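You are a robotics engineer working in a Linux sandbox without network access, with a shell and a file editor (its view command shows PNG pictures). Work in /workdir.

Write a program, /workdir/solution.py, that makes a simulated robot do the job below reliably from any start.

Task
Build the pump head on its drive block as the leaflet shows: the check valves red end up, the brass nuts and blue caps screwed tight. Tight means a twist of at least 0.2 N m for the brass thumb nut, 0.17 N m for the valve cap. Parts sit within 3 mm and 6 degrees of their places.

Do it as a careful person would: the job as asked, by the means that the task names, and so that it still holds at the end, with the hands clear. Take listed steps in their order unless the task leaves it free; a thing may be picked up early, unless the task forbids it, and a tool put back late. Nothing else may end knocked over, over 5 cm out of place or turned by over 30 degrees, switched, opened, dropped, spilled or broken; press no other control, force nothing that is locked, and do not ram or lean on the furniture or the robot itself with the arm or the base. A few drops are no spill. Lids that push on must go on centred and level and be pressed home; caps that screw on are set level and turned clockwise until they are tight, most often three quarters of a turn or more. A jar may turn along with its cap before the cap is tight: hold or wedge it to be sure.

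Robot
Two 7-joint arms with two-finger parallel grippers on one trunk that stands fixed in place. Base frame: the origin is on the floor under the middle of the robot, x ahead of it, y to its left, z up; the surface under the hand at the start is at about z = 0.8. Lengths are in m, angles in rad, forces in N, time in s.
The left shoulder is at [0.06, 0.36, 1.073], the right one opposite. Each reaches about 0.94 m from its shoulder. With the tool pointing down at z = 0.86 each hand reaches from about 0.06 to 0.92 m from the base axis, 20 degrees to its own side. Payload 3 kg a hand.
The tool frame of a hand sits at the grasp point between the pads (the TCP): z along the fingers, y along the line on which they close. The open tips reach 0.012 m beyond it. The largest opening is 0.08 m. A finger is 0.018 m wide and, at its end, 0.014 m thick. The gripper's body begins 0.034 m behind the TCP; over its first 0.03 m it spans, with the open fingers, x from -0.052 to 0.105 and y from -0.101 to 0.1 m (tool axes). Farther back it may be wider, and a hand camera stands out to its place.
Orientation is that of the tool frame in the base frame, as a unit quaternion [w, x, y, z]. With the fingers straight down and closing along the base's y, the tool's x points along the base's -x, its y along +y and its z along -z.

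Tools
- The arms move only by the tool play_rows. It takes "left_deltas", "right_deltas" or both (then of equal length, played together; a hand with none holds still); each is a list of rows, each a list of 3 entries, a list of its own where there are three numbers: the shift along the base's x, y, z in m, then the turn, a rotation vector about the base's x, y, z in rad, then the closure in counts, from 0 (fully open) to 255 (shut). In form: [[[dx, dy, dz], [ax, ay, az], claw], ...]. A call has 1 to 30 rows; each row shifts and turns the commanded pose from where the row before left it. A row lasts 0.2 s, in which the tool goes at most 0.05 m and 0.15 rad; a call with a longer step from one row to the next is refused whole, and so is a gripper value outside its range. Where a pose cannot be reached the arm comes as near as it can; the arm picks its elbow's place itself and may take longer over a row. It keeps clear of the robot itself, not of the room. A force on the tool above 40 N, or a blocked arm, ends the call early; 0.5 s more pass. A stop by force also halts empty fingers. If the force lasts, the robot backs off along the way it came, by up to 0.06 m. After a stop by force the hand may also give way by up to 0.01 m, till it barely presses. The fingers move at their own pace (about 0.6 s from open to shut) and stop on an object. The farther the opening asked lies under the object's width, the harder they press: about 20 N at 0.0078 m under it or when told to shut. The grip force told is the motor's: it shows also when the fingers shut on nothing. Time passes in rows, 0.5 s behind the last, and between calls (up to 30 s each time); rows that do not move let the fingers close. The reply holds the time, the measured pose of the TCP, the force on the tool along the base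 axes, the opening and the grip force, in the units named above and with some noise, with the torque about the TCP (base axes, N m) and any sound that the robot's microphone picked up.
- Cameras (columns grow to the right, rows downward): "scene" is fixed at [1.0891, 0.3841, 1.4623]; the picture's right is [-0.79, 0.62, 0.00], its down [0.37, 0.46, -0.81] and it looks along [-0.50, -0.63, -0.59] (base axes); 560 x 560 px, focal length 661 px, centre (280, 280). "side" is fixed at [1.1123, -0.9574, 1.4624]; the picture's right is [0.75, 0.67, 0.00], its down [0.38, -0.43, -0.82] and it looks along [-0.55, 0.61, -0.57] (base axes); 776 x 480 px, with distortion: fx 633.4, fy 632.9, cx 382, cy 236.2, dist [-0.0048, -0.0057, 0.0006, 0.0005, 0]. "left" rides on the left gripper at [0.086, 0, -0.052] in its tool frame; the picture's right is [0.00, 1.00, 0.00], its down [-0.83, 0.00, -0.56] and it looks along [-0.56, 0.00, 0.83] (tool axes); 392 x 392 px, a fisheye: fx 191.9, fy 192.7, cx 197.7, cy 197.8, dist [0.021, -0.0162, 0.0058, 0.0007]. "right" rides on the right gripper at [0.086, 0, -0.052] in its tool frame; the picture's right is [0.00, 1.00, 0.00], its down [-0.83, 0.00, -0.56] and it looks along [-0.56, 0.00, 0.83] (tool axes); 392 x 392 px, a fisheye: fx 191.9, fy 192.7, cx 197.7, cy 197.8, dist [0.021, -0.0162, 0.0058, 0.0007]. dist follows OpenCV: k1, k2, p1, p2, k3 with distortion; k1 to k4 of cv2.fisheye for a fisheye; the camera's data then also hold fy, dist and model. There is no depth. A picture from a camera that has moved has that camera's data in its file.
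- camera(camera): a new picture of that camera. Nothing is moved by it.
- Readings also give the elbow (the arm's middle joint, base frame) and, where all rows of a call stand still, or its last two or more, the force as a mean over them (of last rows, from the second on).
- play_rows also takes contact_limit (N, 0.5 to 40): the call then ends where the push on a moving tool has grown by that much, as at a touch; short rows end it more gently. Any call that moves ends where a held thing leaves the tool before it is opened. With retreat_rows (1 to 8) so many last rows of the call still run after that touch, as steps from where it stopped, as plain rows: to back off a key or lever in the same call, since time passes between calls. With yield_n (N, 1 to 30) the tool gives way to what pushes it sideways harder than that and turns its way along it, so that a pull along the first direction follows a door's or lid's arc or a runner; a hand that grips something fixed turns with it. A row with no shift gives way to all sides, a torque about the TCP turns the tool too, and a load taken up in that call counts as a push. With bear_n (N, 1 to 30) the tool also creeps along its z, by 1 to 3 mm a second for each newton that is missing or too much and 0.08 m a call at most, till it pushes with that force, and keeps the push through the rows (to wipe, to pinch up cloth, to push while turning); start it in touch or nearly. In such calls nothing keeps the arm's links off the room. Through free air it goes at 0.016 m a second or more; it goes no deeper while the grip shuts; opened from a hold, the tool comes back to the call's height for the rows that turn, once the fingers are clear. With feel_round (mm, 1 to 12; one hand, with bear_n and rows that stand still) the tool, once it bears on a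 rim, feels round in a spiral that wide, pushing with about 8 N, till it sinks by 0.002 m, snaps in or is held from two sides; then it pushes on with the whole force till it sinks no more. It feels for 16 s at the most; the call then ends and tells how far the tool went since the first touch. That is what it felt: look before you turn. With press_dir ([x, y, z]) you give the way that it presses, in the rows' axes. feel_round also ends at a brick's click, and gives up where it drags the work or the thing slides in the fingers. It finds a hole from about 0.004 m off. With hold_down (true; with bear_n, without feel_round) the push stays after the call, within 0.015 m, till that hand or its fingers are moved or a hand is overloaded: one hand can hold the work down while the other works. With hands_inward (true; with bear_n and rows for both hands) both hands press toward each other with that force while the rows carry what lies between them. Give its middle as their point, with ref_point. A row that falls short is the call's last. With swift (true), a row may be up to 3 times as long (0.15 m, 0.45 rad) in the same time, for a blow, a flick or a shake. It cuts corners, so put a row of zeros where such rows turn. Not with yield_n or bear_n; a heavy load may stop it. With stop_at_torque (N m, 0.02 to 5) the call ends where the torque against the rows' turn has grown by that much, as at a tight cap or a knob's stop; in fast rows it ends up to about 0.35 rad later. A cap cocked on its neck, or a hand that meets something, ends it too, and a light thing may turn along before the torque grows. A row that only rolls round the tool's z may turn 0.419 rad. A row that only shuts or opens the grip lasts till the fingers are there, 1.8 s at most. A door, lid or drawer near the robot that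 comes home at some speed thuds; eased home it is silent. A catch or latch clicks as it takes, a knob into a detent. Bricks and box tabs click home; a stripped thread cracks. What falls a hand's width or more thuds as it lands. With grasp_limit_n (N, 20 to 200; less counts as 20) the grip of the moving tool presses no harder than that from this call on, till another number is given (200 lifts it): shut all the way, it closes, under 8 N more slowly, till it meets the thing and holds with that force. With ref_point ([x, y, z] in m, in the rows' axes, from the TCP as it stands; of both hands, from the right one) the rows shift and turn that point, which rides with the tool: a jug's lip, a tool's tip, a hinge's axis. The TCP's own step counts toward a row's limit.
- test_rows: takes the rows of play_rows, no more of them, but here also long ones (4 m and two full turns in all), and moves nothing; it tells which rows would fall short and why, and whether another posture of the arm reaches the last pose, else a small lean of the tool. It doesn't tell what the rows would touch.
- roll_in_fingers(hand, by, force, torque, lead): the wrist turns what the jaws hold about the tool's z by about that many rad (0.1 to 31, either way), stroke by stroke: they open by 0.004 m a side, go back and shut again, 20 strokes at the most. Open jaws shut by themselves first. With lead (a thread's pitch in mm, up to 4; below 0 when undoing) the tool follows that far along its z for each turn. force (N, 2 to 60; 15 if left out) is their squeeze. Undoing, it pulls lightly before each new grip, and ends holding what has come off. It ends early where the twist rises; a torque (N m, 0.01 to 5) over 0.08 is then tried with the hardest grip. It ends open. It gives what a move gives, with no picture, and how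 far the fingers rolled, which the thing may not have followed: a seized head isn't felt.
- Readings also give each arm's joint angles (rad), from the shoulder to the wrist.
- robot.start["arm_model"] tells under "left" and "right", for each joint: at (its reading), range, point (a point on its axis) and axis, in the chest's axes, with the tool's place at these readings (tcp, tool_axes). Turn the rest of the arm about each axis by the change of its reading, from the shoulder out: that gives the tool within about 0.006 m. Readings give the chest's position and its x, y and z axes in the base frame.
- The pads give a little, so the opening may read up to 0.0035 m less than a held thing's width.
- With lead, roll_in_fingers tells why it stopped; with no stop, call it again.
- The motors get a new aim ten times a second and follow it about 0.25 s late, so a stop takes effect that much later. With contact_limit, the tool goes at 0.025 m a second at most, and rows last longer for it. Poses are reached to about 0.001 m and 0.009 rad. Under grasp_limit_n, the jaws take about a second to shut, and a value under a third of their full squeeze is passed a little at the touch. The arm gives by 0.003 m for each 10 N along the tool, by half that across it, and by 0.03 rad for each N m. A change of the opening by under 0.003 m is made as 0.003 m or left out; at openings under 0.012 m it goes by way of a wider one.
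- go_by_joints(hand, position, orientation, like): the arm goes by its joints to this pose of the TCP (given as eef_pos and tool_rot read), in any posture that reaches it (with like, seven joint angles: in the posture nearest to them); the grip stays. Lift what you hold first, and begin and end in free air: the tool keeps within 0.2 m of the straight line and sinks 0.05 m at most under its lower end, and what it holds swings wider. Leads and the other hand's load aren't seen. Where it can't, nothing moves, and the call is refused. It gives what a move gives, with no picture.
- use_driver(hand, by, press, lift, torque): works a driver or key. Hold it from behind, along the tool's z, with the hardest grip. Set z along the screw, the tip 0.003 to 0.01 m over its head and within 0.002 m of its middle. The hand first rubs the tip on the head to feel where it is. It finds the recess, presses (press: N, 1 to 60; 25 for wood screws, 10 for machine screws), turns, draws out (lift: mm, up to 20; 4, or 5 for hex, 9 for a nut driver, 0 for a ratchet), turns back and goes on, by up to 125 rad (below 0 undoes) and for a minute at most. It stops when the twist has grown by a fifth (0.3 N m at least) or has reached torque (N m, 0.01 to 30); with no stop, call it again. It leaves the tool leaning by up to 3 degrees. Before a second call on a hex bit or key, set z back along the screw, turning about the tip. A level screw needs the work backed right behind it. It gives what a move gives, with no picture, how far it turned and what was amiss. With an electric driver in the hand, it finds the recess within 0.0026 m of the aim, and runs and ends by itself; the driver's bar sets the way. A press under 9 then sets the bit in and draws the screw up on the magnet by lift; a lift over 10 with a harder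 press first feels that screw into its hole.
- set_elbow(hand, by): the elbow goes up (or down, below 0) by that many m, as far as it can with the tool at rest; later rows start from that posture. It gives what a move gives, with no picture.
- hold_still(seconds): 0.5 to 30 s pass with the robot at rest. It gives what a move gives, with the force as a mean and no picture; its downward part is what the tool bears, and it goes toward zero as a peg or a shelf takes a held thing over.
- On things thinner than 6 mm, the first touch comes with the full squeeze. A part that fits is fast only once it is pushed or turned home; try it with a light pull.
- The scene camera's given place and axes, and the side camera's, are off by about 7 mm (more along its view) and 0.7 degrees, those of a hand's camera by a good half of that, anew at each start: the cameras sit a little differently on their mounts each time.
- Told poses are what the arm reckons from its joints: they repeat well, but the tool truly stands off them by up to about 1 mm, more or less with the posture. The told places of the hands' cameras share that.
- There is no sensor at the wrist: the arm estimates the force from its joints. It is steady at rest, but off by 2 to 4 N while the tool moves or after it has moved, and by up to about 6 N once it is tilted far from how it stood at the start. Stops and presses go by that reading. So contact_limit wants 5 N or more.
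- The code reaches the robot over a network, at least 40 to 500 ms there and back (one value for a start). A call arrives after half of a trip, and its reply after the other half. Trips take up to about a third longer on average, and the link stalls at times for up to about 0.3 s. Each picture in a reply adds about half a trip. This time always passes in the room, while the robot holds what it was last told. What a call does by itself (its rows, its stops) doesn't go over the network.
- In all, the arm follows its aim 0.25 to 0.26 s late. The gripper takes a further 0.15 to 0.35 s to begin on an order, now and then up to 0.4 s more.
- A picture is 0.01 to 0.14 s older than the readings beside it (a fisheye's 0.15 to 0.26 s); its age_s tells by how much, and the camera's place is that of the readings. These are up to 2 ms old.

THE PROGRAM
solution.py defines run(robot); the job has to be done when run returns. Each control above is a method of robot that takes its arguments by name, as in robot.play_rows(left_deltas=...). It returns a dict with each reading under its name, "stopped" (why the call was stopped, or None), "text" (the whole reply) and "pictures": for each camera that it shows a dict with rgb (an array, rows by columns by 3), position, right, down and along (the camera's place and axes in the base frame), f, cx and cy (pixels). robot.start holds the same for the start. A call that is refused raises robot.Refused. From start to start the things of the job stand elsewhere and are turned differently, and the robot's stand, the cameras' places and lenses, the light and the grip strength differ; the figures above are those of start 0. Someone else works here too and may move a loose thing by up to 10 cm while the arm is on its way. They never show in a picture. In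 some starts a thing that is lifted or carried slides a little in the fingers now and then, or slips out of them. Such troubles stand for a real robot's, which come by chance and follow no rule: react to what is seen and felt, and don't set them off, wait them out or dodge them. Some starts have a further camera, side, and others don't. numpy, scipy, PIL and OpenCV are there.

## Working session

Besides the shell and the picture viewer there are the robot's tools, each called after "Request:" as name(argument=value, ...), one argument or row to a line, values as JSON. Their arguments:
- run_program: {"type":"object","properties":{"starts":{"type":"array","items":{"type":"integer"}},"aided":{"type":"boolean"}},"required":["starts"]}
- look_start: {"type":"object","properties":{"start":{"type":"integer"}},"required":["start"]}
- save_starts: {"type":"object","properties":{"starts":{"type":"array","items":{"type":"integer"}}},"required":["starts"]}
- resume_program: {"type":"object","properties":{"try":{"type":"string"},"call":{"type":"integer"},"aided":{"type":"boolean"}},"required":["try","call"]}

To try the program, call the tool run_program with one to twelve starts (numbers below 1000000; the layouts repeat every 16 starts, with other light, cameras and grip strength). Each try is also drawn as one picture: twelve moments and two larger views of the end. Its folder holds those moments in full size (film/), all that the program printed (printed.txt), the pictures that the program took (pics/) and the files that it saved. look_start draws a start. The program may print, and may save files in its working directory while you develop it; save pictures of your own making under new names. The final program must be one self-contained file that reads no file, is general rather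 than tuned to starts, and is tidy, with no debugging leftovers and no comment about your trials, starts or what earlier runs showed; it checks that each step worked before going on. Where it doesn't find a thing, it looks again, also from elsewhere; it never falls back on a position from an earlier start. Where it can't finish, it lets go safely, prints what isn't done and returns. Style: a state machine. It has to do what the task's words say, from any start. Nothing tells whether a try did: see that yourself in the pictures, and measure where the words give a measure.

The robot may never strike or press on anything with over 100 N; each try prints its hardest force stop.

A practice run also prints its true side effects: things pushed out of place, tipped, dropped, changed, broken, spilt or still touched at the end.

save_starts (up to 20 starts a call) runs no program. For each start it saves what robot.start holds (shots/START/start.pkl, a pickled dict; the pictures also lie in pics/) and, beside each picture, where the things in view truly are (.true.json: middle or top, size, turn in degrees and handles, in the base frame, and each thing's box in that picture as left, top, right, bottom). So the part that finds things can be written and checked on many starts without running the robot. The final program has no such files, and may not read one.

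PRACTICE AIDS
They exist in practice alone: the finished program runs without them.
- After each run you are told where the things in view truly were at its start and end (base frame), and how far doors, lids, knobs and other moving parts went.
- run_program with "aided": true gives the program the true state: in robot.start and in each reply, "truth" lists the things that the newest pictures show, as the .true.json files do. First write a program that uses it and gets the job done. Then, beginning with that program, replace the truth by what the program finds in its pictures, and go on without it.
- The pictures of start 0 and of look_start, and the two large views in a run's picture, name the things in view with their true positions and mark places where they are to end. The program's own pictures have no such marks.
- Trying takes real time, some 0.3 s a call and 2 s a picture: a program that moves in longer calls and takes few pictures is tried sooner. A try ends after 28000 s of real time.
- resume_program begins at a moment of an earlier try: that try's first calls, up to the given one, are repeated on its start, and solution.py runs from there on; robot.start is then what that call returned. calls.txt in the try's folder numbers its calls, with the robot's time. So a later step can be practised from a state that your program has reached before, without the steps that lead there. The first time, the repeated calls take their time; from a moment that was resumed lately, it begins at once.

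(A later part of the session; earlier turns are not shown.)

```bash
cd /workdir; cat runs/024_start15/log.txt | cut -c1-190 | head -330
```

```text
   0 SURVEY t0  
  21   calibrate 0.6161 drive block@[ 0.7914 -0.3742  0.7973]/154.0 [#0 #1 #2 #3 #4 #5] [[ 6.4  0.5 -7.6 -8.9 14.1  2.7] [-1.  -0.9 -3.7 -0.1  2.8  2. ]] <true [-0.3 -1.1  2.2] z0.8 yaw-26 t
  21   leaflet [0.74[ 0.425 -0.479] 0.43[ 0.427 -0.549] 0.28[ 0.337 -0.578] 0.17[ 0.999 -0.628] 0.07[ 1.028 -0.557]] 
  21 CALIBRATE t38  
  33   calibrate 0.6378 drive block@[ 0.7909 -0.3754  0.7982]/153.8 [#8 #9 #10 #11 #12 #13] [[-0.1  1.5 -4.2  7.6 -2.4  3.4]] <true [-0.   0.5  1.3] z0.8 yaw-26 tilt0>
  48   calibrate 0.6162 drive block@[ 0.791  -0.3776  0.7978]/153.4 [#14 #15 #16 #17 #18 #19] [[ 3.7  0.8 -4.9 -6.4 10.7  5.8]] <true [0.1 2.2 1.7] z0.8 yaw-26 tilt0>
  48 SWEEP t105  
  84   measure drive block [-0.2  2.   0.5] merit 0.66 [#32 #33 #34 #35] <true [0.  0.6 1.2] z0.8 yaw-26 tilt0>
  84   stock piston holder [0.76[0.579 0.017] 0.46[ 0.61  -0.599] 0.38[ 0.609 -0.296] 0.36[ 0.613 -0.269] 0.28[ 1.085 -0.704]] 
  84   stock valve holder [0.73[ 0.743 -0.102] 0.50[ 0.597 -0.553] 0.45[ 0.623 -0.639] 0.44[ 0.611 -0.601] 0.43[ 0.608 -0.591]] 
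  84   stock wash plate [0.71[ 0.61  -0.592] 0.21[ 0.614 -0.287]] 
  84   stock pump head [0.60[ 0.616 -0.285] 0.36[ 0.613 -0.335] 0.34[ 0.619 -0.235] 0.22[0.307 0.321]] 
  84   stock valve cap [0.67[ 0.917 -0.064] 0.63[ 0.88  -0.179] 0.18[ 0.862 -0.194] 0.07[ 0.482 -0.221] 0.00[ 0.894 -0.518] 0.00[ 0.786 -0.232]] 
  84   stock brass thumb nut [0.75[ 0.79  -0.227] 0.68[ 0.899 -0.524]] 
  84   stock link capillary [0.70[ 0.545 -0.11 ] 0.36[ 0.523 -0.075] 0.34[ 0.542 -0.085]] 
  84   stock piston seal [0.73[ 0.487 -0.22 ] 0.69[0.797 0.08 ] 0.01[0.387 0.599]] 
  84   stock check valve [0.66[ 0.737 -0.12 ] 0.64[0.736 0.102] 0.03[ 0.752 -0.082]] 
  84   stock piston [0.59[ 0.543 -0.049] 0.59[ 0.564 -0.01 ] 0.15[ 0.664 -0.635] 0.15[0.241 0.422] 0.12[0.406 0.594] 0.07[0.615 0.082]] 
  84 PLAN t167  
  84 APPROACH t167 piston@[ 0.5429 -0.0488  0.8048]/61.2 right [ 0.543 -0.049  0.842  4.472  0.     0.   ] spot None
  91   measure piston [-0.2  0.1 -0.7] merit 0.62 [#36 #37 #38] <true [ 0.2 -0.3  2. ] z0.806 yaw61 tilt0>
  91 PICK t179 piston@[ 0.5427 -0.0487  0.804 ]/61.2 
  98   between sup 0.57 #39 <true [ 0.3 -0.3  2. ] z0.806 yaw61 tilt0>
 101   hold [ 0.21 -0.32  0.52] sup 0.65 w 0.0129 [#40] <true [0.4 0.7 1.9] z0.831 yaw62 tilt1>
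 101     slide 0.74 [-2.5  0.   2. ] [ 0.2 -2.7 -0. ]
 101 CARRY t194 piston@[ 0.5426 -0.0489  0.8291]/61.4 
 103   hold [-0.08 -0.09 -0.04] sup 0.67 w 0.0129 [#41] <true [-0.2  0.3  1.6] z0.93 yaw19 tilt1>
 103     slide 0.70 [-1.5  0.1  2.2] [ 0.2 -3.1 -0. ]
 105   hold [-0.02  0.06  0.06] sup 0.72 w 0.0129 [#42] <true [0.6 0.3 1.8] z0.93 yaw19 tilt1>
 105     slide 0.72 [-3.7  0.   3.1] [ 0.2  3.9 -0. ]
 107   hold [ 0.15 -0.02  0.35] sup 0.69 w 0.0129 [#43] <true [0.4 0.5 2.2] z0.93 yaw19 tilt1>
 107     slide 0.75 [-1.4  0.1  1.7] [ 0.2 -1.6  0. ]
 107   measure drive block [-0.4  0.4 -0.2] merit 0.63 [#41 #42 #43] <true [0.3 0.4 1.4] z0.8 yaw-26 tilt0>
 107 INSERT t205 piston@[ 0.8137 -0.3866  0.9278]/18.8 
 113   hold [0.01 0.07 0.09] sup 0.60 w 0.0129 [#44] <true [0.1 0.7 2.1] z0.854 yaw19 tilt0>
 113     slide 0.67 [-1.7 -0.   2.2] [ 0.1 -2.5 -0. ]
 113   over sup 0.60 #44 <true [0.3 0.4 1.4] z0.8 yaw-26 tilt0>
 114   insert 0.0357 -0.7000 <true [-0.3  0.4  2.2] z0.836 yaw19 tilt0>
 115   hold [0.06 0.28 0.13] sup 0.45 w 0.0129 [#45] <true [-0.3  0.4  2.2] z0.836 yaw19 tilt0>
 115     slide 0.53 [-14.7  -0.5   9.4] [  0.7 -15.    0.1]
 115 LET_GO t218 piston@[ 0.8132 -0.3863  0.8338]/18.7 
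 117 INSPECT t221 piston@[ 0.8129 -0.3862  0.8241]/18.8 
 124   measure drive block [0.6 0.2 0.2] merit 0.56 [#46 #47 #48] <true [-0.4  0.2  1.2] z0.8 yaw-26 tilt0>
 124   measure piston [ 0.2 -0.3 -0.7] merit 0.59 [#46 #47 #48] <true [0.3 0.4 2.4] z0.826 yaw18 tilt0>
 124   seated [ 0.0002 -0.0003 -0.0007] <true [0.3 0.4 2.4] z0.826 yaw18 tilt0>
 124 PLAN t232  
 124 APPROACH t232 piston@[ 0.5642 -0.0097  0.8048]/61.2 right [ 0.564 -0.01   0.842  4.472  0.     0.   ] spot None
 130   measure piston [ 0.2  0.5 -0.6] merit 0.67 [#49 #50 #51] <true [0.5 0.1 1.7] z0.806 yaw61 tilt0>
 130 PICK t243 piston@[ 0.5644 -0.0092  0.8043]/61.2 
 138   between sup 0.56 #52 <true [0.6 0.2 1.7] z0.806 yaw61 tilt0>
 141   hold [ 0.13 -0.28  0.33] sup 0.63 w 0.0129 [#53] <true [0.4 0.3 2.3] z0.831 yaw62 tilt1>
 141     slide 0.71 [-2.4  0.   2.6] [ 0.2 -0.7  0. ]
 141 CARRY t257 piston@[ 0.5636 -0.0093  0.8287]/61.1 
 143   hold [-0.06 -0.03 -0.05] sup 0.64 w 0.0129 [#54] <true [-0.   0.6  2. ] z0.93 yaw19 tilt1>
 143     slide 0.70 [-1.2  0.   2.4] [ 0.2 -1.2  0. ]
 145   hold [ 0.16 -0.13  0.35] sup 0.62 w 0.0129 [#55] <true [0.2 0.6 1.8] z0.93 yaw19 tilt1>
 145     slide 0.74 [-1.8  0.2  2.1] [ 0.3 -1.9 -0. ]
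 145 !! carry: the piston has slid in the fingers
 145 RECOVER t265 piston@[ 0.7958 -0.2966  0.9282]/18.8 
 145 SET_DOWN t265 piston@[ 0.7958 -0.2966  0.9282]/18.8 right [ 0.564 -0.009  0.841 -1.811 -0.001  0.001] spot [ 0.82 -0.28]
 147   hold [ 0.04 -0.02  0.04] sup 0.74 w 0.0129 [#56] <true [-0.8 -0.   3.8] z0.819 yaw5 tilt2>
 147     slide 0.76 [0.  0.  0.1] [0.1 0.9 0. ]
 150 PLAN t276 piston@[ 0.8198 -0.28    0.8   ]/4.0 
 150 APPROACH t276 piston@[ 0.8198 -0.28    0.8   ]/4.0 right [ 0.82  -0.28   0.837  3.997  0.     0.   ] spot None
 157   measure piston [-2.5 -0.9 -2.4] merit 0.68 [#57 #58 #59] <true [ 0.6 -0.1  2.4] z0.8 yaw5 tilt0>
 157 PICK t285 piston@[ 0.8172 -0.2809  0.7976]/4.0 
 163   between sup 0.64 #60 <true [ 0.8 -0.1  2.4] z0.8 yaw5 tilt0>
 166   hold [ 0.16 -0.15  0.45] sup 0.70 w 0.0129 [#61] <true [0.6 0.1 2.1] z0.825 yaw5 tilt0>
 166     slide 0.71 [-4.7 -0.   2.8] [ 0.   4.2 -0. ]
 166 CARRY t296 piston@[ 0.8175 -0.2811  0.8229]/4.0 
 168   hold [0.25 0.02 0.56] sup 0.69 w 0.0129 [#62] <true [0.6 0.2 2.3] z0.931 yaw-11 tilt0>
 168     slide 0.70 [-2.4  0.   1.7] [-0.  -1.8  0. ]
 170   hold [ 0.24 -0.03  0.57] sup 0.64 w 0.0129 [#63] <true [1.1 0.4 1.7] z0.93 yaw-11 tilt0>
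 170     slide 0.72 [-3.  -0.   2.1] [-0.  -1.8  0. ]
 172   hold [0.19 0.06 0.48] sup 0.71 w 0.0129 [#64] <true [0.2 0.5 2.8] z0.931 yaw-11 tilt0>
 172     slide 0.74 [-2.5  0.   1.7] [-0.  -0.6  0. ]
 172   measure drive block [-0.5 -0.3 -0.1] merit 0.67 [#62 #63 #64] <true [0.2 0.4 1.4] z0.8 yaw-26 tilt0>
 172 INSERT t305 piston@[ 0.7688 -0.3636  0.9282]/-11.3 
 176   hold [ 0.   -0.01  0.05] sup 0.59 w 0.0129 [#65] <true [-0. -0.  2.] z0.854 yaw-11 tilt0>
 176     slide 0.66 [-1.2  0.   1.7] [-0.  -1.4  0. ]
 176   over sup 0.67 #65 <true [0.2 0.4 1.4] z0.8 yaw-26 tilt0>
 177   insert 0.0356 0.5000 <true [0.7 0.4 2.3] z0.836 yaw-11 tilt0>
 178   hold [ 0.28 -0.    0.47] sup 0.51 w 0.0129 [#66] <true [0.7 0.4 2.3] z0.836 yaw-11 tilt0>
 178     slide 0.54 [-12.   -0.3   6.8] [  0.4 -12.9   0.1]
 178 LET_GO t314 piston@[ 0.7683 -0.3644  0.8337]/-11.3 
 180 INSPECT t318 piston@[ 0.7681 -0.3643  0.8241]/-11.2 
 187   measure drive block [ 0.3 -0.3  0.3] merit 0.64 [#67 #68 #69] <true [-0.1  0.4  1.1] z0.8 yaw-26 tilt0>
 187   measure piston [-0.   0.4 -0.4] merit 0.61 [#67 #68 #69] <true [0.6 0.2 2. ] z0.826 yaw-11 tilt0>
 187   seated [-0.      0.0004 -0.0004] <true [0.6 0.2 2. ] z0.826 yaw-11 tilt0>
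 187 PLAN t328  
 187 APPROACH t328 wash plate@[ 0.6104 -0.5917  0.7994]/107.4 right [ 0.61  -0.592  0.821  5.016  0.     0.   ] spot None
 193   measure wash plate [ 0.6 -0.7 -0.4] merit 0.85 [#70 #71 #72] <true [0.  0.4 1. ] z0.8 yaw107 tilt0>
 193 PICK t338 wash plate@[ 0.6109 -0.5925  0.799 ]/107.4 
 198   between sup 0.83 #73 <true [0.1 0.5 1. ] z0.8 yaw107 tilt0>
 201   hold [-0.12 -0.1  -0.01] sup 0.84 w 0.0315 [#74] <true [-0.   0.4  1.4] z0.825 yaw107 tilt0>
 201     slide 0.84 [ 0. -0.  0.] [0.  0.1 0. ]
 201 CARRY t348 wash plate@[ 0.611  -0.5923  0.8236]/107.5 
 203   hold [-0.11  0.01  0.03] sup 0.76 w 0.0315 [#75] <true [ 0.4 -0.5  1.1] z0.929 yaw-26 tilt0>
 203     slide 0.77 [ 0.2 -0.  -0.1] [-0.   0.1 -0. ]
 205   hold [-0.11 -0.    0.04] sup 0.79 w 0.0315 [#76] <true [0.5 0.1 1.3] z0.949 yaw-27 tilt0>
 205     slide 0.79 [0. 0. 0.] [-0.   0.1  0. ]
 207   hold [-0.03 -0.02 -0.08] sup 0.81 w 0.0315 [#77] <true [ 0.3 -0.1  1.4] z0.928 yaw-27 tilt0>
 207     slide 0.80 [ 0.1  0.  -0. ] [-0.   0.2  0. ]
 207   measure drive block [-0.3  0.   0.1] merit 0.43 [#75 #76 #77] <true [0.4 0.4 1. ] z0.8 yaw-26 tilt0>
 207 INSERT t360 wash plate@[ 0.7907 -0.3749  0.9276]/-26.6 
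 213   hold [-0.15 -0.02  0.03] sup 0.82 w 0.0315 [#78] <true [-0.1  0.2  1. ] z0.908 yaw-27 tilt0>
 213     slide 0.82 [ 0. -0.  0.] [-0.   0.1  0. ]
 213   over sup 0.74 #78 <true [0.4 0.4 1. ] z0.8 yaw-26 tilt0>
 215   insert 0.0532 0.3000 <true [0.5 0.2 1.3] z0.852 yaw-26 tilt1>
 216   hold [-0.14 -0.03  0.05] sup 0.68 w 0.0315 [#79] <true [0.5 0.2 1.3] z0.852 yaw-26 tilt1>
 216     slide 0.68 [-0. -0.  0.] [ 0. -0.  0.]
 216 LET_GO t373 wash plate@[ 0.7906 -0.3752  0.8517]/-26.5 
 218 INSPECT t377 wash plate@[ 0.7905 -0.3756  0.8485]/-26.5 
 225   measure drive block [ 0.3 -0.   0.1] merit 0.69 [#80 #81 #82] <true [0.1 0.7 0.9] z0.8 yaw-26 tilt0>
 225   measure wash plate [-0.4  0.3  0.4] merit 0.80 [#80 #81 #82] <true [0.7 0.3 1. ] z0.85 yaw-27 tilt0>
 225   seated [-0.0004  0.0003  0.0004] <true [0.7 0.3 1. ] z0.85 yaw-27 tilt0>
 225 PLAN t386  
 225 APPROACH t386 piston seal@[ 0.487  -0.2204  0.7996]/0.0 right [ 0.486 -0.218  0.816  4.974  0.35   0.   ] spot [ 0.52 -0.18]
 231   measure piston seal [ 0.6 -0.8 -0.8] merit 0.78 [#83 #84 #85] <true [0.4 0.2 0.8] z0.8 yaw-126 tilt0>
 231 PICK t400 piston seal@[ 0.4876 -0.2212  0.7988]/-0.0 
 237   between sup 0.75 #86 <true [0.4 0.2 0.8] z0.8 yaw-126 tilt0>
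 240   hold [ 0.06 -0.21  0.16] sup 0.62 w 0.0125 [#87] <true [ 0.1 -0.4  1.1] z0.825 yaw-126 tilt0>
 240     slide 0.63 [-1.5 -0.   1. ] [-0.  -3.6 -0. ]
 240 SET_DOWN t412 piston seal@[ 0.4879 -0.2216  0.8235]/-0.1 right [ 0.487 -0.219  0.815 -1.309  0.35   0.   ] spot [ 0.52 -0.18]
 242   hold [0.07 0.12 0.15] sup 0.64 w 0.0125 [#88] <true [-0.3 -0.2  1.2] z0.817 yaw-126 tilt0>
 242     slide 0.65 [-1.2 -0.   0.8] [ 0.  -3.9  0. ]
 245 PLAN t422 piston seal@[ 0.5205 -0.1798  0.8   ]/-0.1 
 245 APPROACH t422 piston seal@[ 0.5205 -0.1798  0.8   ]/-0.1 right [ 0.52  -0.18   0.814  4.71   0.     0.   ] spot None
 252   measure piston seal [-0.3  0.1 -1.5] merit 0.81 [#89 #90 #91] <true [-0.2 -0.3  1.1] z0.8 yaw-126 tilt0>
 252 PICK t434 piston seal@[ 0.5202 -0.1797  0.7985]/-0.1 
 257   between sup 0.72 #92 <true [-0.2 -0.3  1.1] z0.8 yaw-126 tilt0>
 260   hold [-0.23 -0.03 -0.2 ] sup 0.69 w 0.0129 [#93] <true [-0.1 -0.3  1.4] z0.825 yaw-126 tilt0>
 260     slide 0.73 [-3.8  0.   2.5] [ 0.  -3.7  0. ]
 260 CARRY t444 piston seal@[ 0.5202 -0.1797  0.8232]/-0.2 
 262   hold [-0.38 -0.19 -0.42] sup 0.57 w 0.0129 [#94] <true [0.2 0.5 2. ] z0.931 yaw178 tilt0>
 262     slide 0.59 [-2.1  0.2  1.4] [-0.  -0.1 -0. ]
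 264   hold [-0.38 -0.17 -0.43] sup 0.56 w 0.0129 [#95] <true [ 0.5 -0.4  1.1] z0.931 yaw178 tilt0>
 264     slide 0.59 [-2.3  0.1  1.5] [ 0.  -0.4 -0. ]
 266   hold [-0.37  0.07 -0.38] sup 0.57 w 0.0129 [#96] <true [ 0.7 -0.1  1.2] z0.931 yaw178 tilt0>
 266     slide 0.59 [-3.  -0.   2.1] [-0.  -0.5  0. ]
 266   measure drive block [-0.   0.2 -0.4] merit 0.68 [#94 #95 #96] <true [0.1 0.4 1.3] z0.8 yaw-26 tilt0>
 266   measure wash plate [ 0.3 -0.2  0.3] merit 0.81 [#94 #95 #96] <true [0.5 0.3 1.1] z0.85 yaw-27 tilt0>
 266 INSERT t454 piston seal@[ 0.7683 -0.3639  0.9294]/-56.6 
 272   hold [-0.33 -0.19 -0.35] sup 0.56 w 0.0129 [#97] <true [-0.3 -0.   1.3] z0.896 yaw178 tilt0>
 272     slide 0.59 [-3.1  0.1  2.1] [-0.  -2.3 -0. ]
 272   over sup 0.69 #97 <true [0.1 0.4 1.3] z0.8 yaw-26 tilt0>
 273   insert 0.0688 -0.3000 <true [-0.4  0.2  1.6] z0.869 yaw178 tilt0>
 274   hold [-0.3   0.3  -0.33] sup 0.26 w 0.0129 [#98] <true [-0.4  0.2  1.6] z0.869 yaw178 tilt0>
 274     slide 0.35 [ 1.3  0.2 -1. ] [ 0.   9.3 -0. ]
 274 LET_GO t465 piston seal@[ 0.7684 -0.3642  0.867 ]/-56.8 
 276 INSPECT t469 piston seal@[ 0.7681 -0.3641  0.8662]/-56.6 
 283   measure drive block [ 0.1 -0.2  0.2] merit 0.67 [#99 #100 #101] <true [-0.   0.6  1.1] z0.8 yaw-26 tilt0>
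 283   measure wash plate [-0.1  0.1 -0.1] merit 0.81 [#99 #100 #101] <true [0.5 0.4 1. ] z0.85 yaw-27 tilt0>
 283   measure piston seal [ 0.  -0.2  0.7] merit 0.71 [#99 #100 #101] <true [-0.2  0.4  1.5] z0.868 yaw178 tilt0>
 283   seated [ 0.     -0.0002  0.0007] <true [-0.2  0.4  1.5] z0.868 yaw178 tilt0>
 283 PLAN t478  
 283 APPROACH t478 piston seal@[0.7974 0.08   0.7998]/-0.0 left [0.797 0.08  0.814 2.094 0.    0.   ] spot [0.72 0.02]
 290   measure piston seal [ 0.3  0.7 -0.9] merit 0.76 [#102 #103 #104] <true [0.3 0.3 0.8] z0.8 yaw-70 tilt0>
 290 PICK t496 piston seal@[0.7977 0.0807 0.7988]/-0.0 
 296   between sup 0.68 #105 <true [0.3 0.3 0.8] z0.8 yaw-70 tilt0>
 299   hold [-0.19  0.   -0.06] sup 0.71 w 0.0129 [#106] <true [0.3 0.3 1.7] z0.825 yaw-70 tilt0>
 299     slide 0.70 [-4.3 -0.2  3.1] [-0.   0.1  0. ]
 299 SET_DOWN t508 piston seal@[0.7977 0.0807 0.8239]/0.1 left [ 0.798  0.081  0.813  2.094 -0.    -0.   ] spot [0.72 0.02]
 301   hold [-0.18  0.14 -0.04] sup 0.65 w 0.0129 [#107] <true [ 0.1 -0.6  1.7] z0.816 yaw-70 tilt0>
 301     slide 0.70 [-4.2 -0.2  3.2] [-0.   1.5 -0. ]
 304 PLAN t519 piston seal@[0.7199 0.0205 0.8   ]/0.3 
 304 APPROACH t519 piston seal@[0.7199 0.0205 0.8   ]/0.3 right [0.72  0.021 0.814 4.455 0.    0.   ] spot None
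 311   measure piston seal [-0.1 -0.5 -1.2] merit 0.80 [#108 #109 #110] <true [0.2 0.  0.8] z0.8 yaw-70 tilt0>
 311 PICK t537 piston seal@[0.7198 0.02   0.7988]/0.3 
 317   between sup 0.73 #111 <true [0.2 0.  0.8] z0.8 yaw-70 tilt0>
 320   hold [-0.23 -0.1  -0.2 ] sup 0.65 w 0.0129 [#112] <true [ 0.6 -0.1  1.9] z0.824 yaw-70 tilt0>
 320     slide 0.71 [-4.4 -0.   2.9] [-0.  -4.8  0. ]
 320 CARRY t549 piston seal@[0.7194 0.0201 0.8227]/0.5 
 322   hold [-0.25  0.18 -0.21] sup 0.55 w 0.0129 [#113] <true [-0.4  0.4  1.5] z0.929 yaw-97 tilt0>
 322     slide 0.62 [-5.1 -0.1  3.5] [ 0.  -4.5  0. ]
 324   hold [-0.29  0.5  -0.32] sup 0.60 w 0.0129 [#114] <true [0.7 0.  1.4] z0.949 yaw-97 tilt0>
 324     slide 0.63 [-4.  -0.2  2.6] [ 0.  -4.2  0. ]
 326   hold [-0.26  0.56 -0.25] sup 0.55 w 0.0129 [#115] <true [-0.1  0.2  1.9] z0.929 yaw-97 tilt0>
 326     slide 0.62 [-4.  -0.2  2.7] [-0.  -0.7 -0. ]
 326   measure drive block [ 0.   0.3 -0.6] merit 0.64 [#113 #114 #115] <true [-0.1  0.4  1.7] z0.8 yaw-26 tilt0>
 326   measure wash plate [-0.  -0.1  0.9] merit 0.79 [#113 #114 #115] <true [0.4 0.3 0.8] z0.85 yaw-27 tilt0>
 326 INSERT t560 piston seal@[ 0.8121 -0.3862  0.9277]/-26.8 
 331   hold [-0.3   0.34 -0.28] sup 0.61 w 0.0129 [#116] <true [0.1 0.5 2. ] z0.895 yaw-97 tilt0>
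 331     slide 0.68 [-4.7 -0.1  3.2] [ 0.  -3.7  0. ]
 331   over sup 0.59 #116 <true [-0.1  0.4  1.7] z0.8 yaw-26 tilt0>
 332   insert 0.0689 -0.2000 <true [-0.1  0.7  1.9] z0.868 yaw-97 tilt0>
 333   hold [-0.27  0.01 -0.28] sup 0.30 w 0.0129 [#117] <true [-0.1  0.7  1.9] z0.868 yaw-97 tilt0>
 333     slide 0.34 [-0.8 -0.1  0.5] [-0.   5.8  0. ]
 333 LET_GO t570 piston seal@[ 0.8131 -0.3867  0.8667]/-26.7 
 335 INSPECT t573 piston seal@[ 0.8129 -0.3864  0.8658]/-26.6 
 343   measure drive block [-0.   0.1 -0.2] merit 0.61 [#118 #119 #120] <true [-0.1  0.3  1.9] z0.8 yaw-26 tilt0>
 343   measure wash plate [ 0.1 -0.1  0.3] merit 0.77 [#118 #119 #120] <true [0.3 0.3 0.7] z0.85 yaw-27 tilt0>
 343   measure piston seal [ 0.3 -0.4  1.5] merit 0.68 [#118 #119 #120] <true [ 0.7 -0.2  1.5] z0.868 yaw-97 tilt0>
 343   seated [ 0.0003 -0.0004  0.0015] <true [ 0.7 -0.2  1.5] z0.868 yaw-97 tilt0>
 343 PLAN t585  
 343 APPROACH t585 pump head@[ 0.6162 -0.2851  0.8   ]/86.1 right [ 0.616 -0.285  0.822  4.645  0.     0.   ] spot None
 349   measure pump head [-0.7  0.6 -1.3] merit 0.77 [#121 #122 #123] <true [0.4 0.6 1.3] z0.8 yaw-94 tilt0>
 349 PICK t594 pump head@[ 0.6155 -0.2845  0.7987]/86.4 
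 356   between sup 0.69 #124 <true [0.5 0.5 1.3] z0.8 yaw-94 tilt0>
 359   hold [-0.19  0.02  0.44] sup 0.73 w 0.0319 [#125] <true [-0.2 -0.5  1.7] z0.825 yaw-94 tilt0>
 359     slide 0.74 [ 0.1 -0.   0.4] [-0.   0.6  0. ]
 359 CARRY t608 pump head@[ 0.6152 -0.2845  0.8233]/86.3 
 361   hold [-0.29 -0.03  0.43] sup 0.69 w 0.0319 [#126] <true [-0.2 -0.6  1.7] z0.928 yaw154 tilt0>
 361     slide 0.70 [0.1 0.  0.3] [-0.1  0.4  0. ]
 363   hold [-0.25 -0.03  0.42] sup 0.69 w 0.0319 [#127] <true [-0.  -0.4  0.8] z0.948 yaw154 tilt0>
 363     slide 0.69 [0.1 0.  0.3] [-0.1  0.4 -0. ]
 365   hold [-0.22 -0.02  0.43] sup 0.73 w 0.0319 [#128] <true [ 0.2 -0.7  1.1] z0.928 yaw154 tilt0>
 365     slide 0.73 [0.1 0.  0.3] [-0.   0.5 -0. ]
 365   measure drive block [-0.2  0.1  0.6] merit 0.43 [#126 #127 #128] <true [0.2 0.3 1.3] z0.8 yaw-26 tilt0>
 365 INSERT t620 pump head@[ 0.7908 -0.3753  0.9269]/-26.2 
 371   hold [-0.26 -0.03  0.44] sup 0.73 w 0.0319 [#129] <true [ 0.5 -0.3  1.1] z0.908 yaw154 tilt0>
 371     slide 0.73 [0.1 0.  0.3] [-0.   0.5 -0. ]
 371   over sup 0.73 #129 <true [0.2 0.3 1.3] z0.8 yaw-26 tilt0>
 372   insert 0.0687 -3.7000 <true [ 0.2 -0.2  1.1] z0.868 yaw154 tilt0>
 373   hold [-0.29 -0.03  0.49] sup 0.68 w 0.0319 [#130] <true [ 0.2 -0.2  1.1] z0.868 yaw154 tilt0>
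 373     slide 0.69 [0.  0.  0.2] [-0.   0.3 -0. ]
 373 LET_GO t632 pump head@[ 0.7909 -0.3748  0.8669]/-25.9 
 375 INSPECT t637 pump head@[ 0.7906 -0.3751  0.8662]/-26.1 
 382   measure drive block [ 0.2 -0.3 -0.4] merit 0.71 [#131 #132 #133] <true [-0.1  0.6  1.7] z0.8 yaw-26 tilt0>
 382   measure pump head [0.  0.3 1. ] merit 0.74 [#131 #132 #133] <true [0.3 0.2 1.2] z0.868 yaw154 tilt0>
 382   seated [0.     0.0003 0.001 ] <true [0.3 0.2 1.2] z0.868 yaw154 tilt0>
 382 PLAN t646  
 382 APPROACH t646 brass thumb nut@[ 0.7897 -0.2273  0.7996]/0.0 right [ 0.79  -0.227  0.816  4.189  0.     0.   ] spot None
 388   measure brass thumb nut [ 0.3  1.3 -1.6] merit 0.81 [#134 #135 #136] <true [-0.   0.   1.6] z0.8 yaw-12 tilt0>
 388 PICK t659 brass thumb nut@[ 0.79   -0.226   0.7979]/0.0 
 394   between sup 0.67 #137 <true [-0.   0.   1.6] z0.8 yaw-12 tilt0>
 397   hold [-0.38 -0.1  -0.61] sup 0.82 w 0.0247 [#138] <true [ 0.4 -0.2  2.1] z0.825 yaw-14 tilt0>
 397     slide 0.83 [-2.3  0.   1.2] [-0. -2.  0.]
 397 CARRY t671 brass thumb nut@[ 0.7897 -0.2258  0.8234]/-0.1 
 399   hold [-0.38 -0.04 -0.6 ] sup 0.80 w 0.0247 [#139] <true [-0.5  0.4  1.6] z0.93 yaw-25 tilt0>
 399     slide 0.80 [-1.4  0.   0.7] [-0.  -1.1 -0. ]
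 399   measure drive block [-0.7  0.7  1. ] merit 0.53 [#139] <true [ 0.7 -0.   0.7] z0.8 yaw-26 tilt0>
 399 INSERT t676 brass thumb nut@[ 0.8515 -0.4055  0.9279]/-11.3 
 403   hold [-0.37  0.01 -0.58] sup 0.80 w 0.0247 [#140] <true [-0.1 -0.4  1.7] z0.909 yaw-25 tilt0>
 403     slide 0.81 [-2.1  0.   1.1] [ 0.  -1.7  0. ]
 403   over sup 0.70 #140 <true [ 0.7 -0.   0.7] z0.8 yaw-26 tilt0>
 404   insert 0.1015 -0.7000 <true [0.4 0.4 1.2] z0.902 yaw-25 tilt0>
 405   felt 0.1014 0.6000 <true [0.4 0.4 1.3] z0.902 yaw-26 tilt0>
 406   hold [-0.4  -0.02 -0.58] sup 0.78 w 0.0247 [#141] <true [0.4 0.4 1.3] z0.902 yaw-26 tilt0>
 406     slide 0.80 [-3.2  0.   1.7] [-0.  -2.2  0. ]
 406 SCREW t687 brass thumb nut@[ 0.8516 -0.4054  0.9002]/-11.0 
 406   sector -3.9132 -0.9132 0.8516 -0.4052 0.9160 <true [0.4 0.4 1.3] z0.902 yaw-26 tilt0>
 407   stroke 1.3000 <true [0.4 0.4 1.3] z0.902 yaw-119 tilt0>
 412   stroke -0.3000 <true [0.4 0.4 1.3] z0.901 yaw69 tilt0>
 417   stroke -0.7000 <true [0.4 0.4 0.3] z0.901 yaw-103 tilt0>
 422   stroke 1.6000 <true [0.4 0.4 0.3] z0.9 yaw90 tilt0>
 427   stroke -1.5000 <true [ 0.4  0.4 -0.7] z0.9 yaw-82 tilt0>
 432   stroke -0.6000 <true [ 0.4  0.4 -0.7] z0.899 yaw106 tilt0>
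 437   stroke 1.9000 <true [ 0.4  0.4 -1.7] z0.899 yaw-60 tilt0>
 442   stroke 0.2000 <true [ 0.4 -0.6 -1.7] z0.898 yaw128 tilt0>
 447   stroke 2.6000 <true [ 0.4 -0.6 -2.7] z0.898 yaw-43 tilt0>
 452   stroke 1.8000 <true [ 0.4 -0.6 -2.7] z0.897 yaw150 tilt0>
 457   stroke -0.9000 <true [ 0.4 -0.6 -3.7] z0.897 yaw-23 tilt0>
 462   stroke -0.5000 <true [ 0.4 -0.6 -3.7] z0.897 yaw165 tilt0>
 467   stroke -1.0000 <true [ 0.4 -0.6 -3.7] z0.896 yaw-1 tilt0>
 472   stroke -1.8000 <true [ 0.4 -0.6 -4.7] z0.896 yaw-51 tilt0>
 473 TIGHTEN t810 brass thumb nut@[ 0.8516 -0.4052  0.8948]/0.0 
 488   twist 0.0016 4.0000 True <true [ 0.4 -0.8  0.7] z0.896 yaw-51 tilt0>
 495   twisted 24.7000 <true [ 0.4 -0.8  0.7] z0.896 yaw-51 tilt0>
 496 SCREW t840 brass thumb nut@[ 0.8516 -0.4052  0.8964]/0.0 
 496   sector -3.9132 -0.9132 0.8516 -0.4052 0.9124 <true [ 0.4 -0.8 -0.9] z0.896 yaw-51 tilt0>
 501   stroke -0.6000 <true [ 0.4 -0.8 -0.9] z0.896 yaw-51 tilt0>
 506   stroke -0.8000 <true [ 0.4 -0.8 -0.9] z0.896 yaw-51 tilt0>
 511   stroke -1.8000 <true [ 0.4 -0.8 -0.9] z0.896 yaw-52 tilt0>
 516   stroke -0.4000 <true [ 0.4 -0.8 -0.9] z0.896 yaw-53 tilt0>
 521   stroke -0.8000 <true [ 0.4 -0.8 -0.9] z0.896 yaw-53 tilt0>
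 522 TIGHTEN t887 brass thumb nut@[ 0.8516 -0.4052  0.8948]/0.0 
 537   twist 0.0015 2.4000 True <true [ 0.4 -0.8  0.7] z0.896 yaw-53 tilt0>
 544   twisted 25.4000 <true [ 0.4 -0.8  0.7] z0.896 yaw-53 tilt0>
 545 INSPECT t917 brass thumb nut@[ 0.8516 -0.4052  0.8963]/0.0 
 552   measure drive block [ 0.3 -0.5 -0.5] merit 0.56 [#142 #143 #144] <true [ 0.5 -0.4  1.1] z0.8 yaw-26 tilt0>
 552   measure brass thumb nut [ 1.1 -0.2 -0.8] merit 0.77 [#142 #143 #144] <true [-0.4 -0.4  1.9] z0.896 yaw-53 tilt0>
 552   seated [ 0.0011 -0.0002 -0.0008] <true [-0.4 -0.4  1.9] z0.896 yaw-53 tilt0>
 552 PLAN t926  
 552 MOVE_LEAFLET t926 brass thumb nut@[ 0.8992 -0.5244  0.7994]/-0.0 
 558   views [#145 #146 #147] <true [ 0.8 -0.6  0.1] z0.8 yaw27 tilt0>
 558   leaflet [0.85[ 0.425 -0.481] 0.46[ 0.422 -0.412] 0.29[ 0.287 -0.356] 0.29[ 0.421 -0.337] 0.28[ 0.375 -0.322]] <true [ 0.8 -0.6  0.1] z0.8 yaw27 tilt0>
 564   pinch [ 0.4503 -0.2782  0.9167  0.6524 -0.9504 -1.0361] 0.0030 [0.2000 3.0000 -1.1000] <true [ 0.8 -0.6  0.1] z0.8 yaw27 tilt0>
 565   slid None 0.0030 [0.6000 2.9000 1.1000] <true [ 0.8 -0.6  0.1] z0.8 yaw27 tilt0>
 576   views [#148 #149 #150] <true [ 0.8 -0.6  0.1] z0.8 yaw27 tilt0>
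 576   leaflet [0.83[ 0.374 -0.88 ] 0.45[ 0.374 -0.819] 0.37[ 0.255 -0.753] 0.37[ 0.376 -0.669] 0.15[ 0.118 -0.747]] <true [ 0.8 -0.6  0.1] z0.8 yaw27 tilt0>
 576   leaflet at leaflet@[ 0.3757 -0.8793  0.8006]/90.0 0.4014 <true [ 0.8 -0.6  0.1] z0.8 yaw27 tilt0>
 576 PLAN t999 brass thumb nut@[ 0.8992 -0.5244  0.7994]/-0.0 
 576 APPROACH t999 brass thumb nut@[ 0.8992 -0.5244  0.7994]/-0.0 right [ 0.897 -0.523  0.816  5.498  0.35   0.   ] spot [ 0.8  -0.52]
 586   measure brass thumb nut [ 0.6 -0.5 -1.7] merit 0.74 [#151 #152 #153] <true [ 0.2 -0.1  1.8] z0.8 yaw27 tilt0>
 586 PICK t1022 brass thumb nut@[ 0.8998 -0.5249  0.7977]/-0.0 
 593   between sup 0.65 #154 <true [ 0.2 -0.1  1.8] z0.8 yaw27 tilt0>
 596   hold [ 0.28 -0.17  0.22] sup 0.67 w 0.0247 [#155] <true [ 1.  -0.1  2.6] z0.825 yaw27 tilt0>
 596     slide 0.72 [ 1.5  0.  -0.9] [-0.   0.5 -0. ]
 596 SET_DOWN t1036 brass thumb nut@[ 0.9    -0.5248  0.8229]/-0.3 right [ 0.898 -0.523  0.815 -0.785  0.35   0.   ] spot [ 0.8  -0.52]
 599   hold [0.27 0.   0.21] sup 0.58 w 0.0247 [#156] <true [ 0.1 -0.9  2. ] z0.817 yaw-2 tilt0>
 599     slide 0.63 [ 3.7  0.  -2.1] [-0.   2.4 -0. ]
 602 PLAN t1048 brass thumb nut@[ 0.8006 -0.5197  0.8   ]/-30.2 
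 602 APPROACH t1048 brass thumb nut@[ 0.8006 -0.5197  0.8   ]/-30.2 right [ 0.801 -0.52   0.816  3.661  0.     0.   ] spot None
 609   measure brass thumb nut [ 0.1 -0.8 -1.8] merit 0.76 [#157 #158 #159] <true [ 0.3 -0.5  1.3] z0.8 yaw-2 tilt0>
 609 PICK t1061 brass thumb nut@[ 0.8007 -0.5205  0.7982]/-30.2 
 614   between sup 0.76 #160 <true [ 0.3 -0.5  1.3] z0.8 yaw-2 tilt0>
 617   hold [-0.28 -0.07 -0.35] sup 0.76 w 0.0255 [#161] <true [ 0.6 -0.6  2. ] z0.825 yaw-2 tilt0>
 617     slide 0.76 [-2.  0.  1.] [ 0.  -1.5  0. ]
 617 CARRY t1072 brass thumb nut@[ 0.8004 -0.5204  0.8235]/-30.3 
 620   hold [-0.28 -0.05 -0.35] sup 0.75 w 0.0255 [#162] <true [-0.4 -0.8  2.3] z0.931 yaw16 tilt0>
 620     slide 0.77 [-2.6  0.   1.4] [ 0.  -2.1 -0. ]
 622   hold [-0.29 -0.02 -0.37] sup 0.77 w 0.0255 [#163] <true [ 0.5 -0.4  2. ] z0.931 yaw16 tilt0>
 622     slide 0.78 [-1.2 -0.   0.6] [ 0. -1. -0.]
 624   hold [-0.28 -0.04 -0.35] sup 0.76 w 0.0255 [#164] <true [ 0.3 -0.5  1.5] z0.931 yaw16 tilt0>
 624     slide 0.77 [-1.3 -0.   0.7] [ 0.  -1.1  0. ]
 624   measure drive block [ 0.2 -0.1 -0.1] merit 0.62 [#162 #163 #164] <true [ 0.4 -0.4  1.2] z0.8 yaw-26 tilt0>
 624 INSERT t1084 brass thumb nut@[ 0.7297 -0.3445  0.929 ]/-11.6 
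 629   hold [-0.29 -0.04 -0.36] sup 0.77 w 0.0255 [#165] <true [-0.4 -0.2  2. ] z0.909 yaw17 tilt0>
 629     slide 0.76 [-1.5  0.   0.8] [ 0.  -1.2 -0. ]
 629   over sup 0.69 #165 <true [ 0.4 -0.4  1.2] z0.8 yaw-26 tilt0>
 630   insert 0.1021 -1.1000 <true [0.  0.2 1.2] z0.902 yaw16 tilt0>
 631   felt 0.1018 0.3000 <true [-0.1  0.1  1.5] z0.902 yaw15 tilt0>
 632   hold [-0.25 -0.01 -0.34] sup 0.75 w 0.0255 [#166] <true [-0.1  0.1  1.5] z0.902 yaw15 tilt0>
 632     slide 0.78 [-1.5 -0.   0.8] [ 0.  -1.1 -0. ]
 632 SCREW t1096 brass thumb nut@[ 0.7301 -0.345   0.9   ]/-11.7 
 632   sector -3.8337 -0.8337 0.7302 -0.3449 0.9162 <true [-0.1  0.1  1.5] z0.902 yaw15 tilt0>
 633   stroke -1.5000 <true [-0.1  0.1  1.5] z0.902 yaw-72 tilt0>
 638   stroke 1.7000 <true [-0.1  0.1  1.5] z0.901 yaw117 tilt0>
 643   stroke -0.3000 <true [-0.1  0.1  0.5] z0.901 yaw-55 tilt0>
 648   stroke 0.3000 <true [-0.1  0.1  0.5] z0.9 yaw133 tilt0>
 653   stroke -0.1000 <true [-0.1  0.1 -0.5] z0.9 yaw-39 tilt0>
 658   stroke -0.1000 <true [-0.1  0.1 -0.5] z0.899 yaw155 tilt0>
 663   stroke 1.1000 <true [-0.1  0.1 -1.5] z0.899 yaw-23 tilt0>
 668   stroke 0.0000 <true [-0.1  0.1 -1.5] z0.898 yaw164 tilt0>
 673   stroke 0.7000 <true [-0.1  0.1 -2.5] z0.898 yaw-6 tilt0>
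 678   stroke 2.7000 <true [-0.1  0.1 -2.5] z0.897 yaw-175 tilt0>
 683   stroke 3.1000 <true [-0.1  0.1 -3.5] z0.897 yaw7 tilt0>
 688   stroke 2.5000 <true [-0.1  0.1 -3.5] z0.896 yaw-169 tilt0>
 693   stroke 0.0000 <true [-0.1  0.1 -4.5] z0.896 yaw20 tilt0>
```

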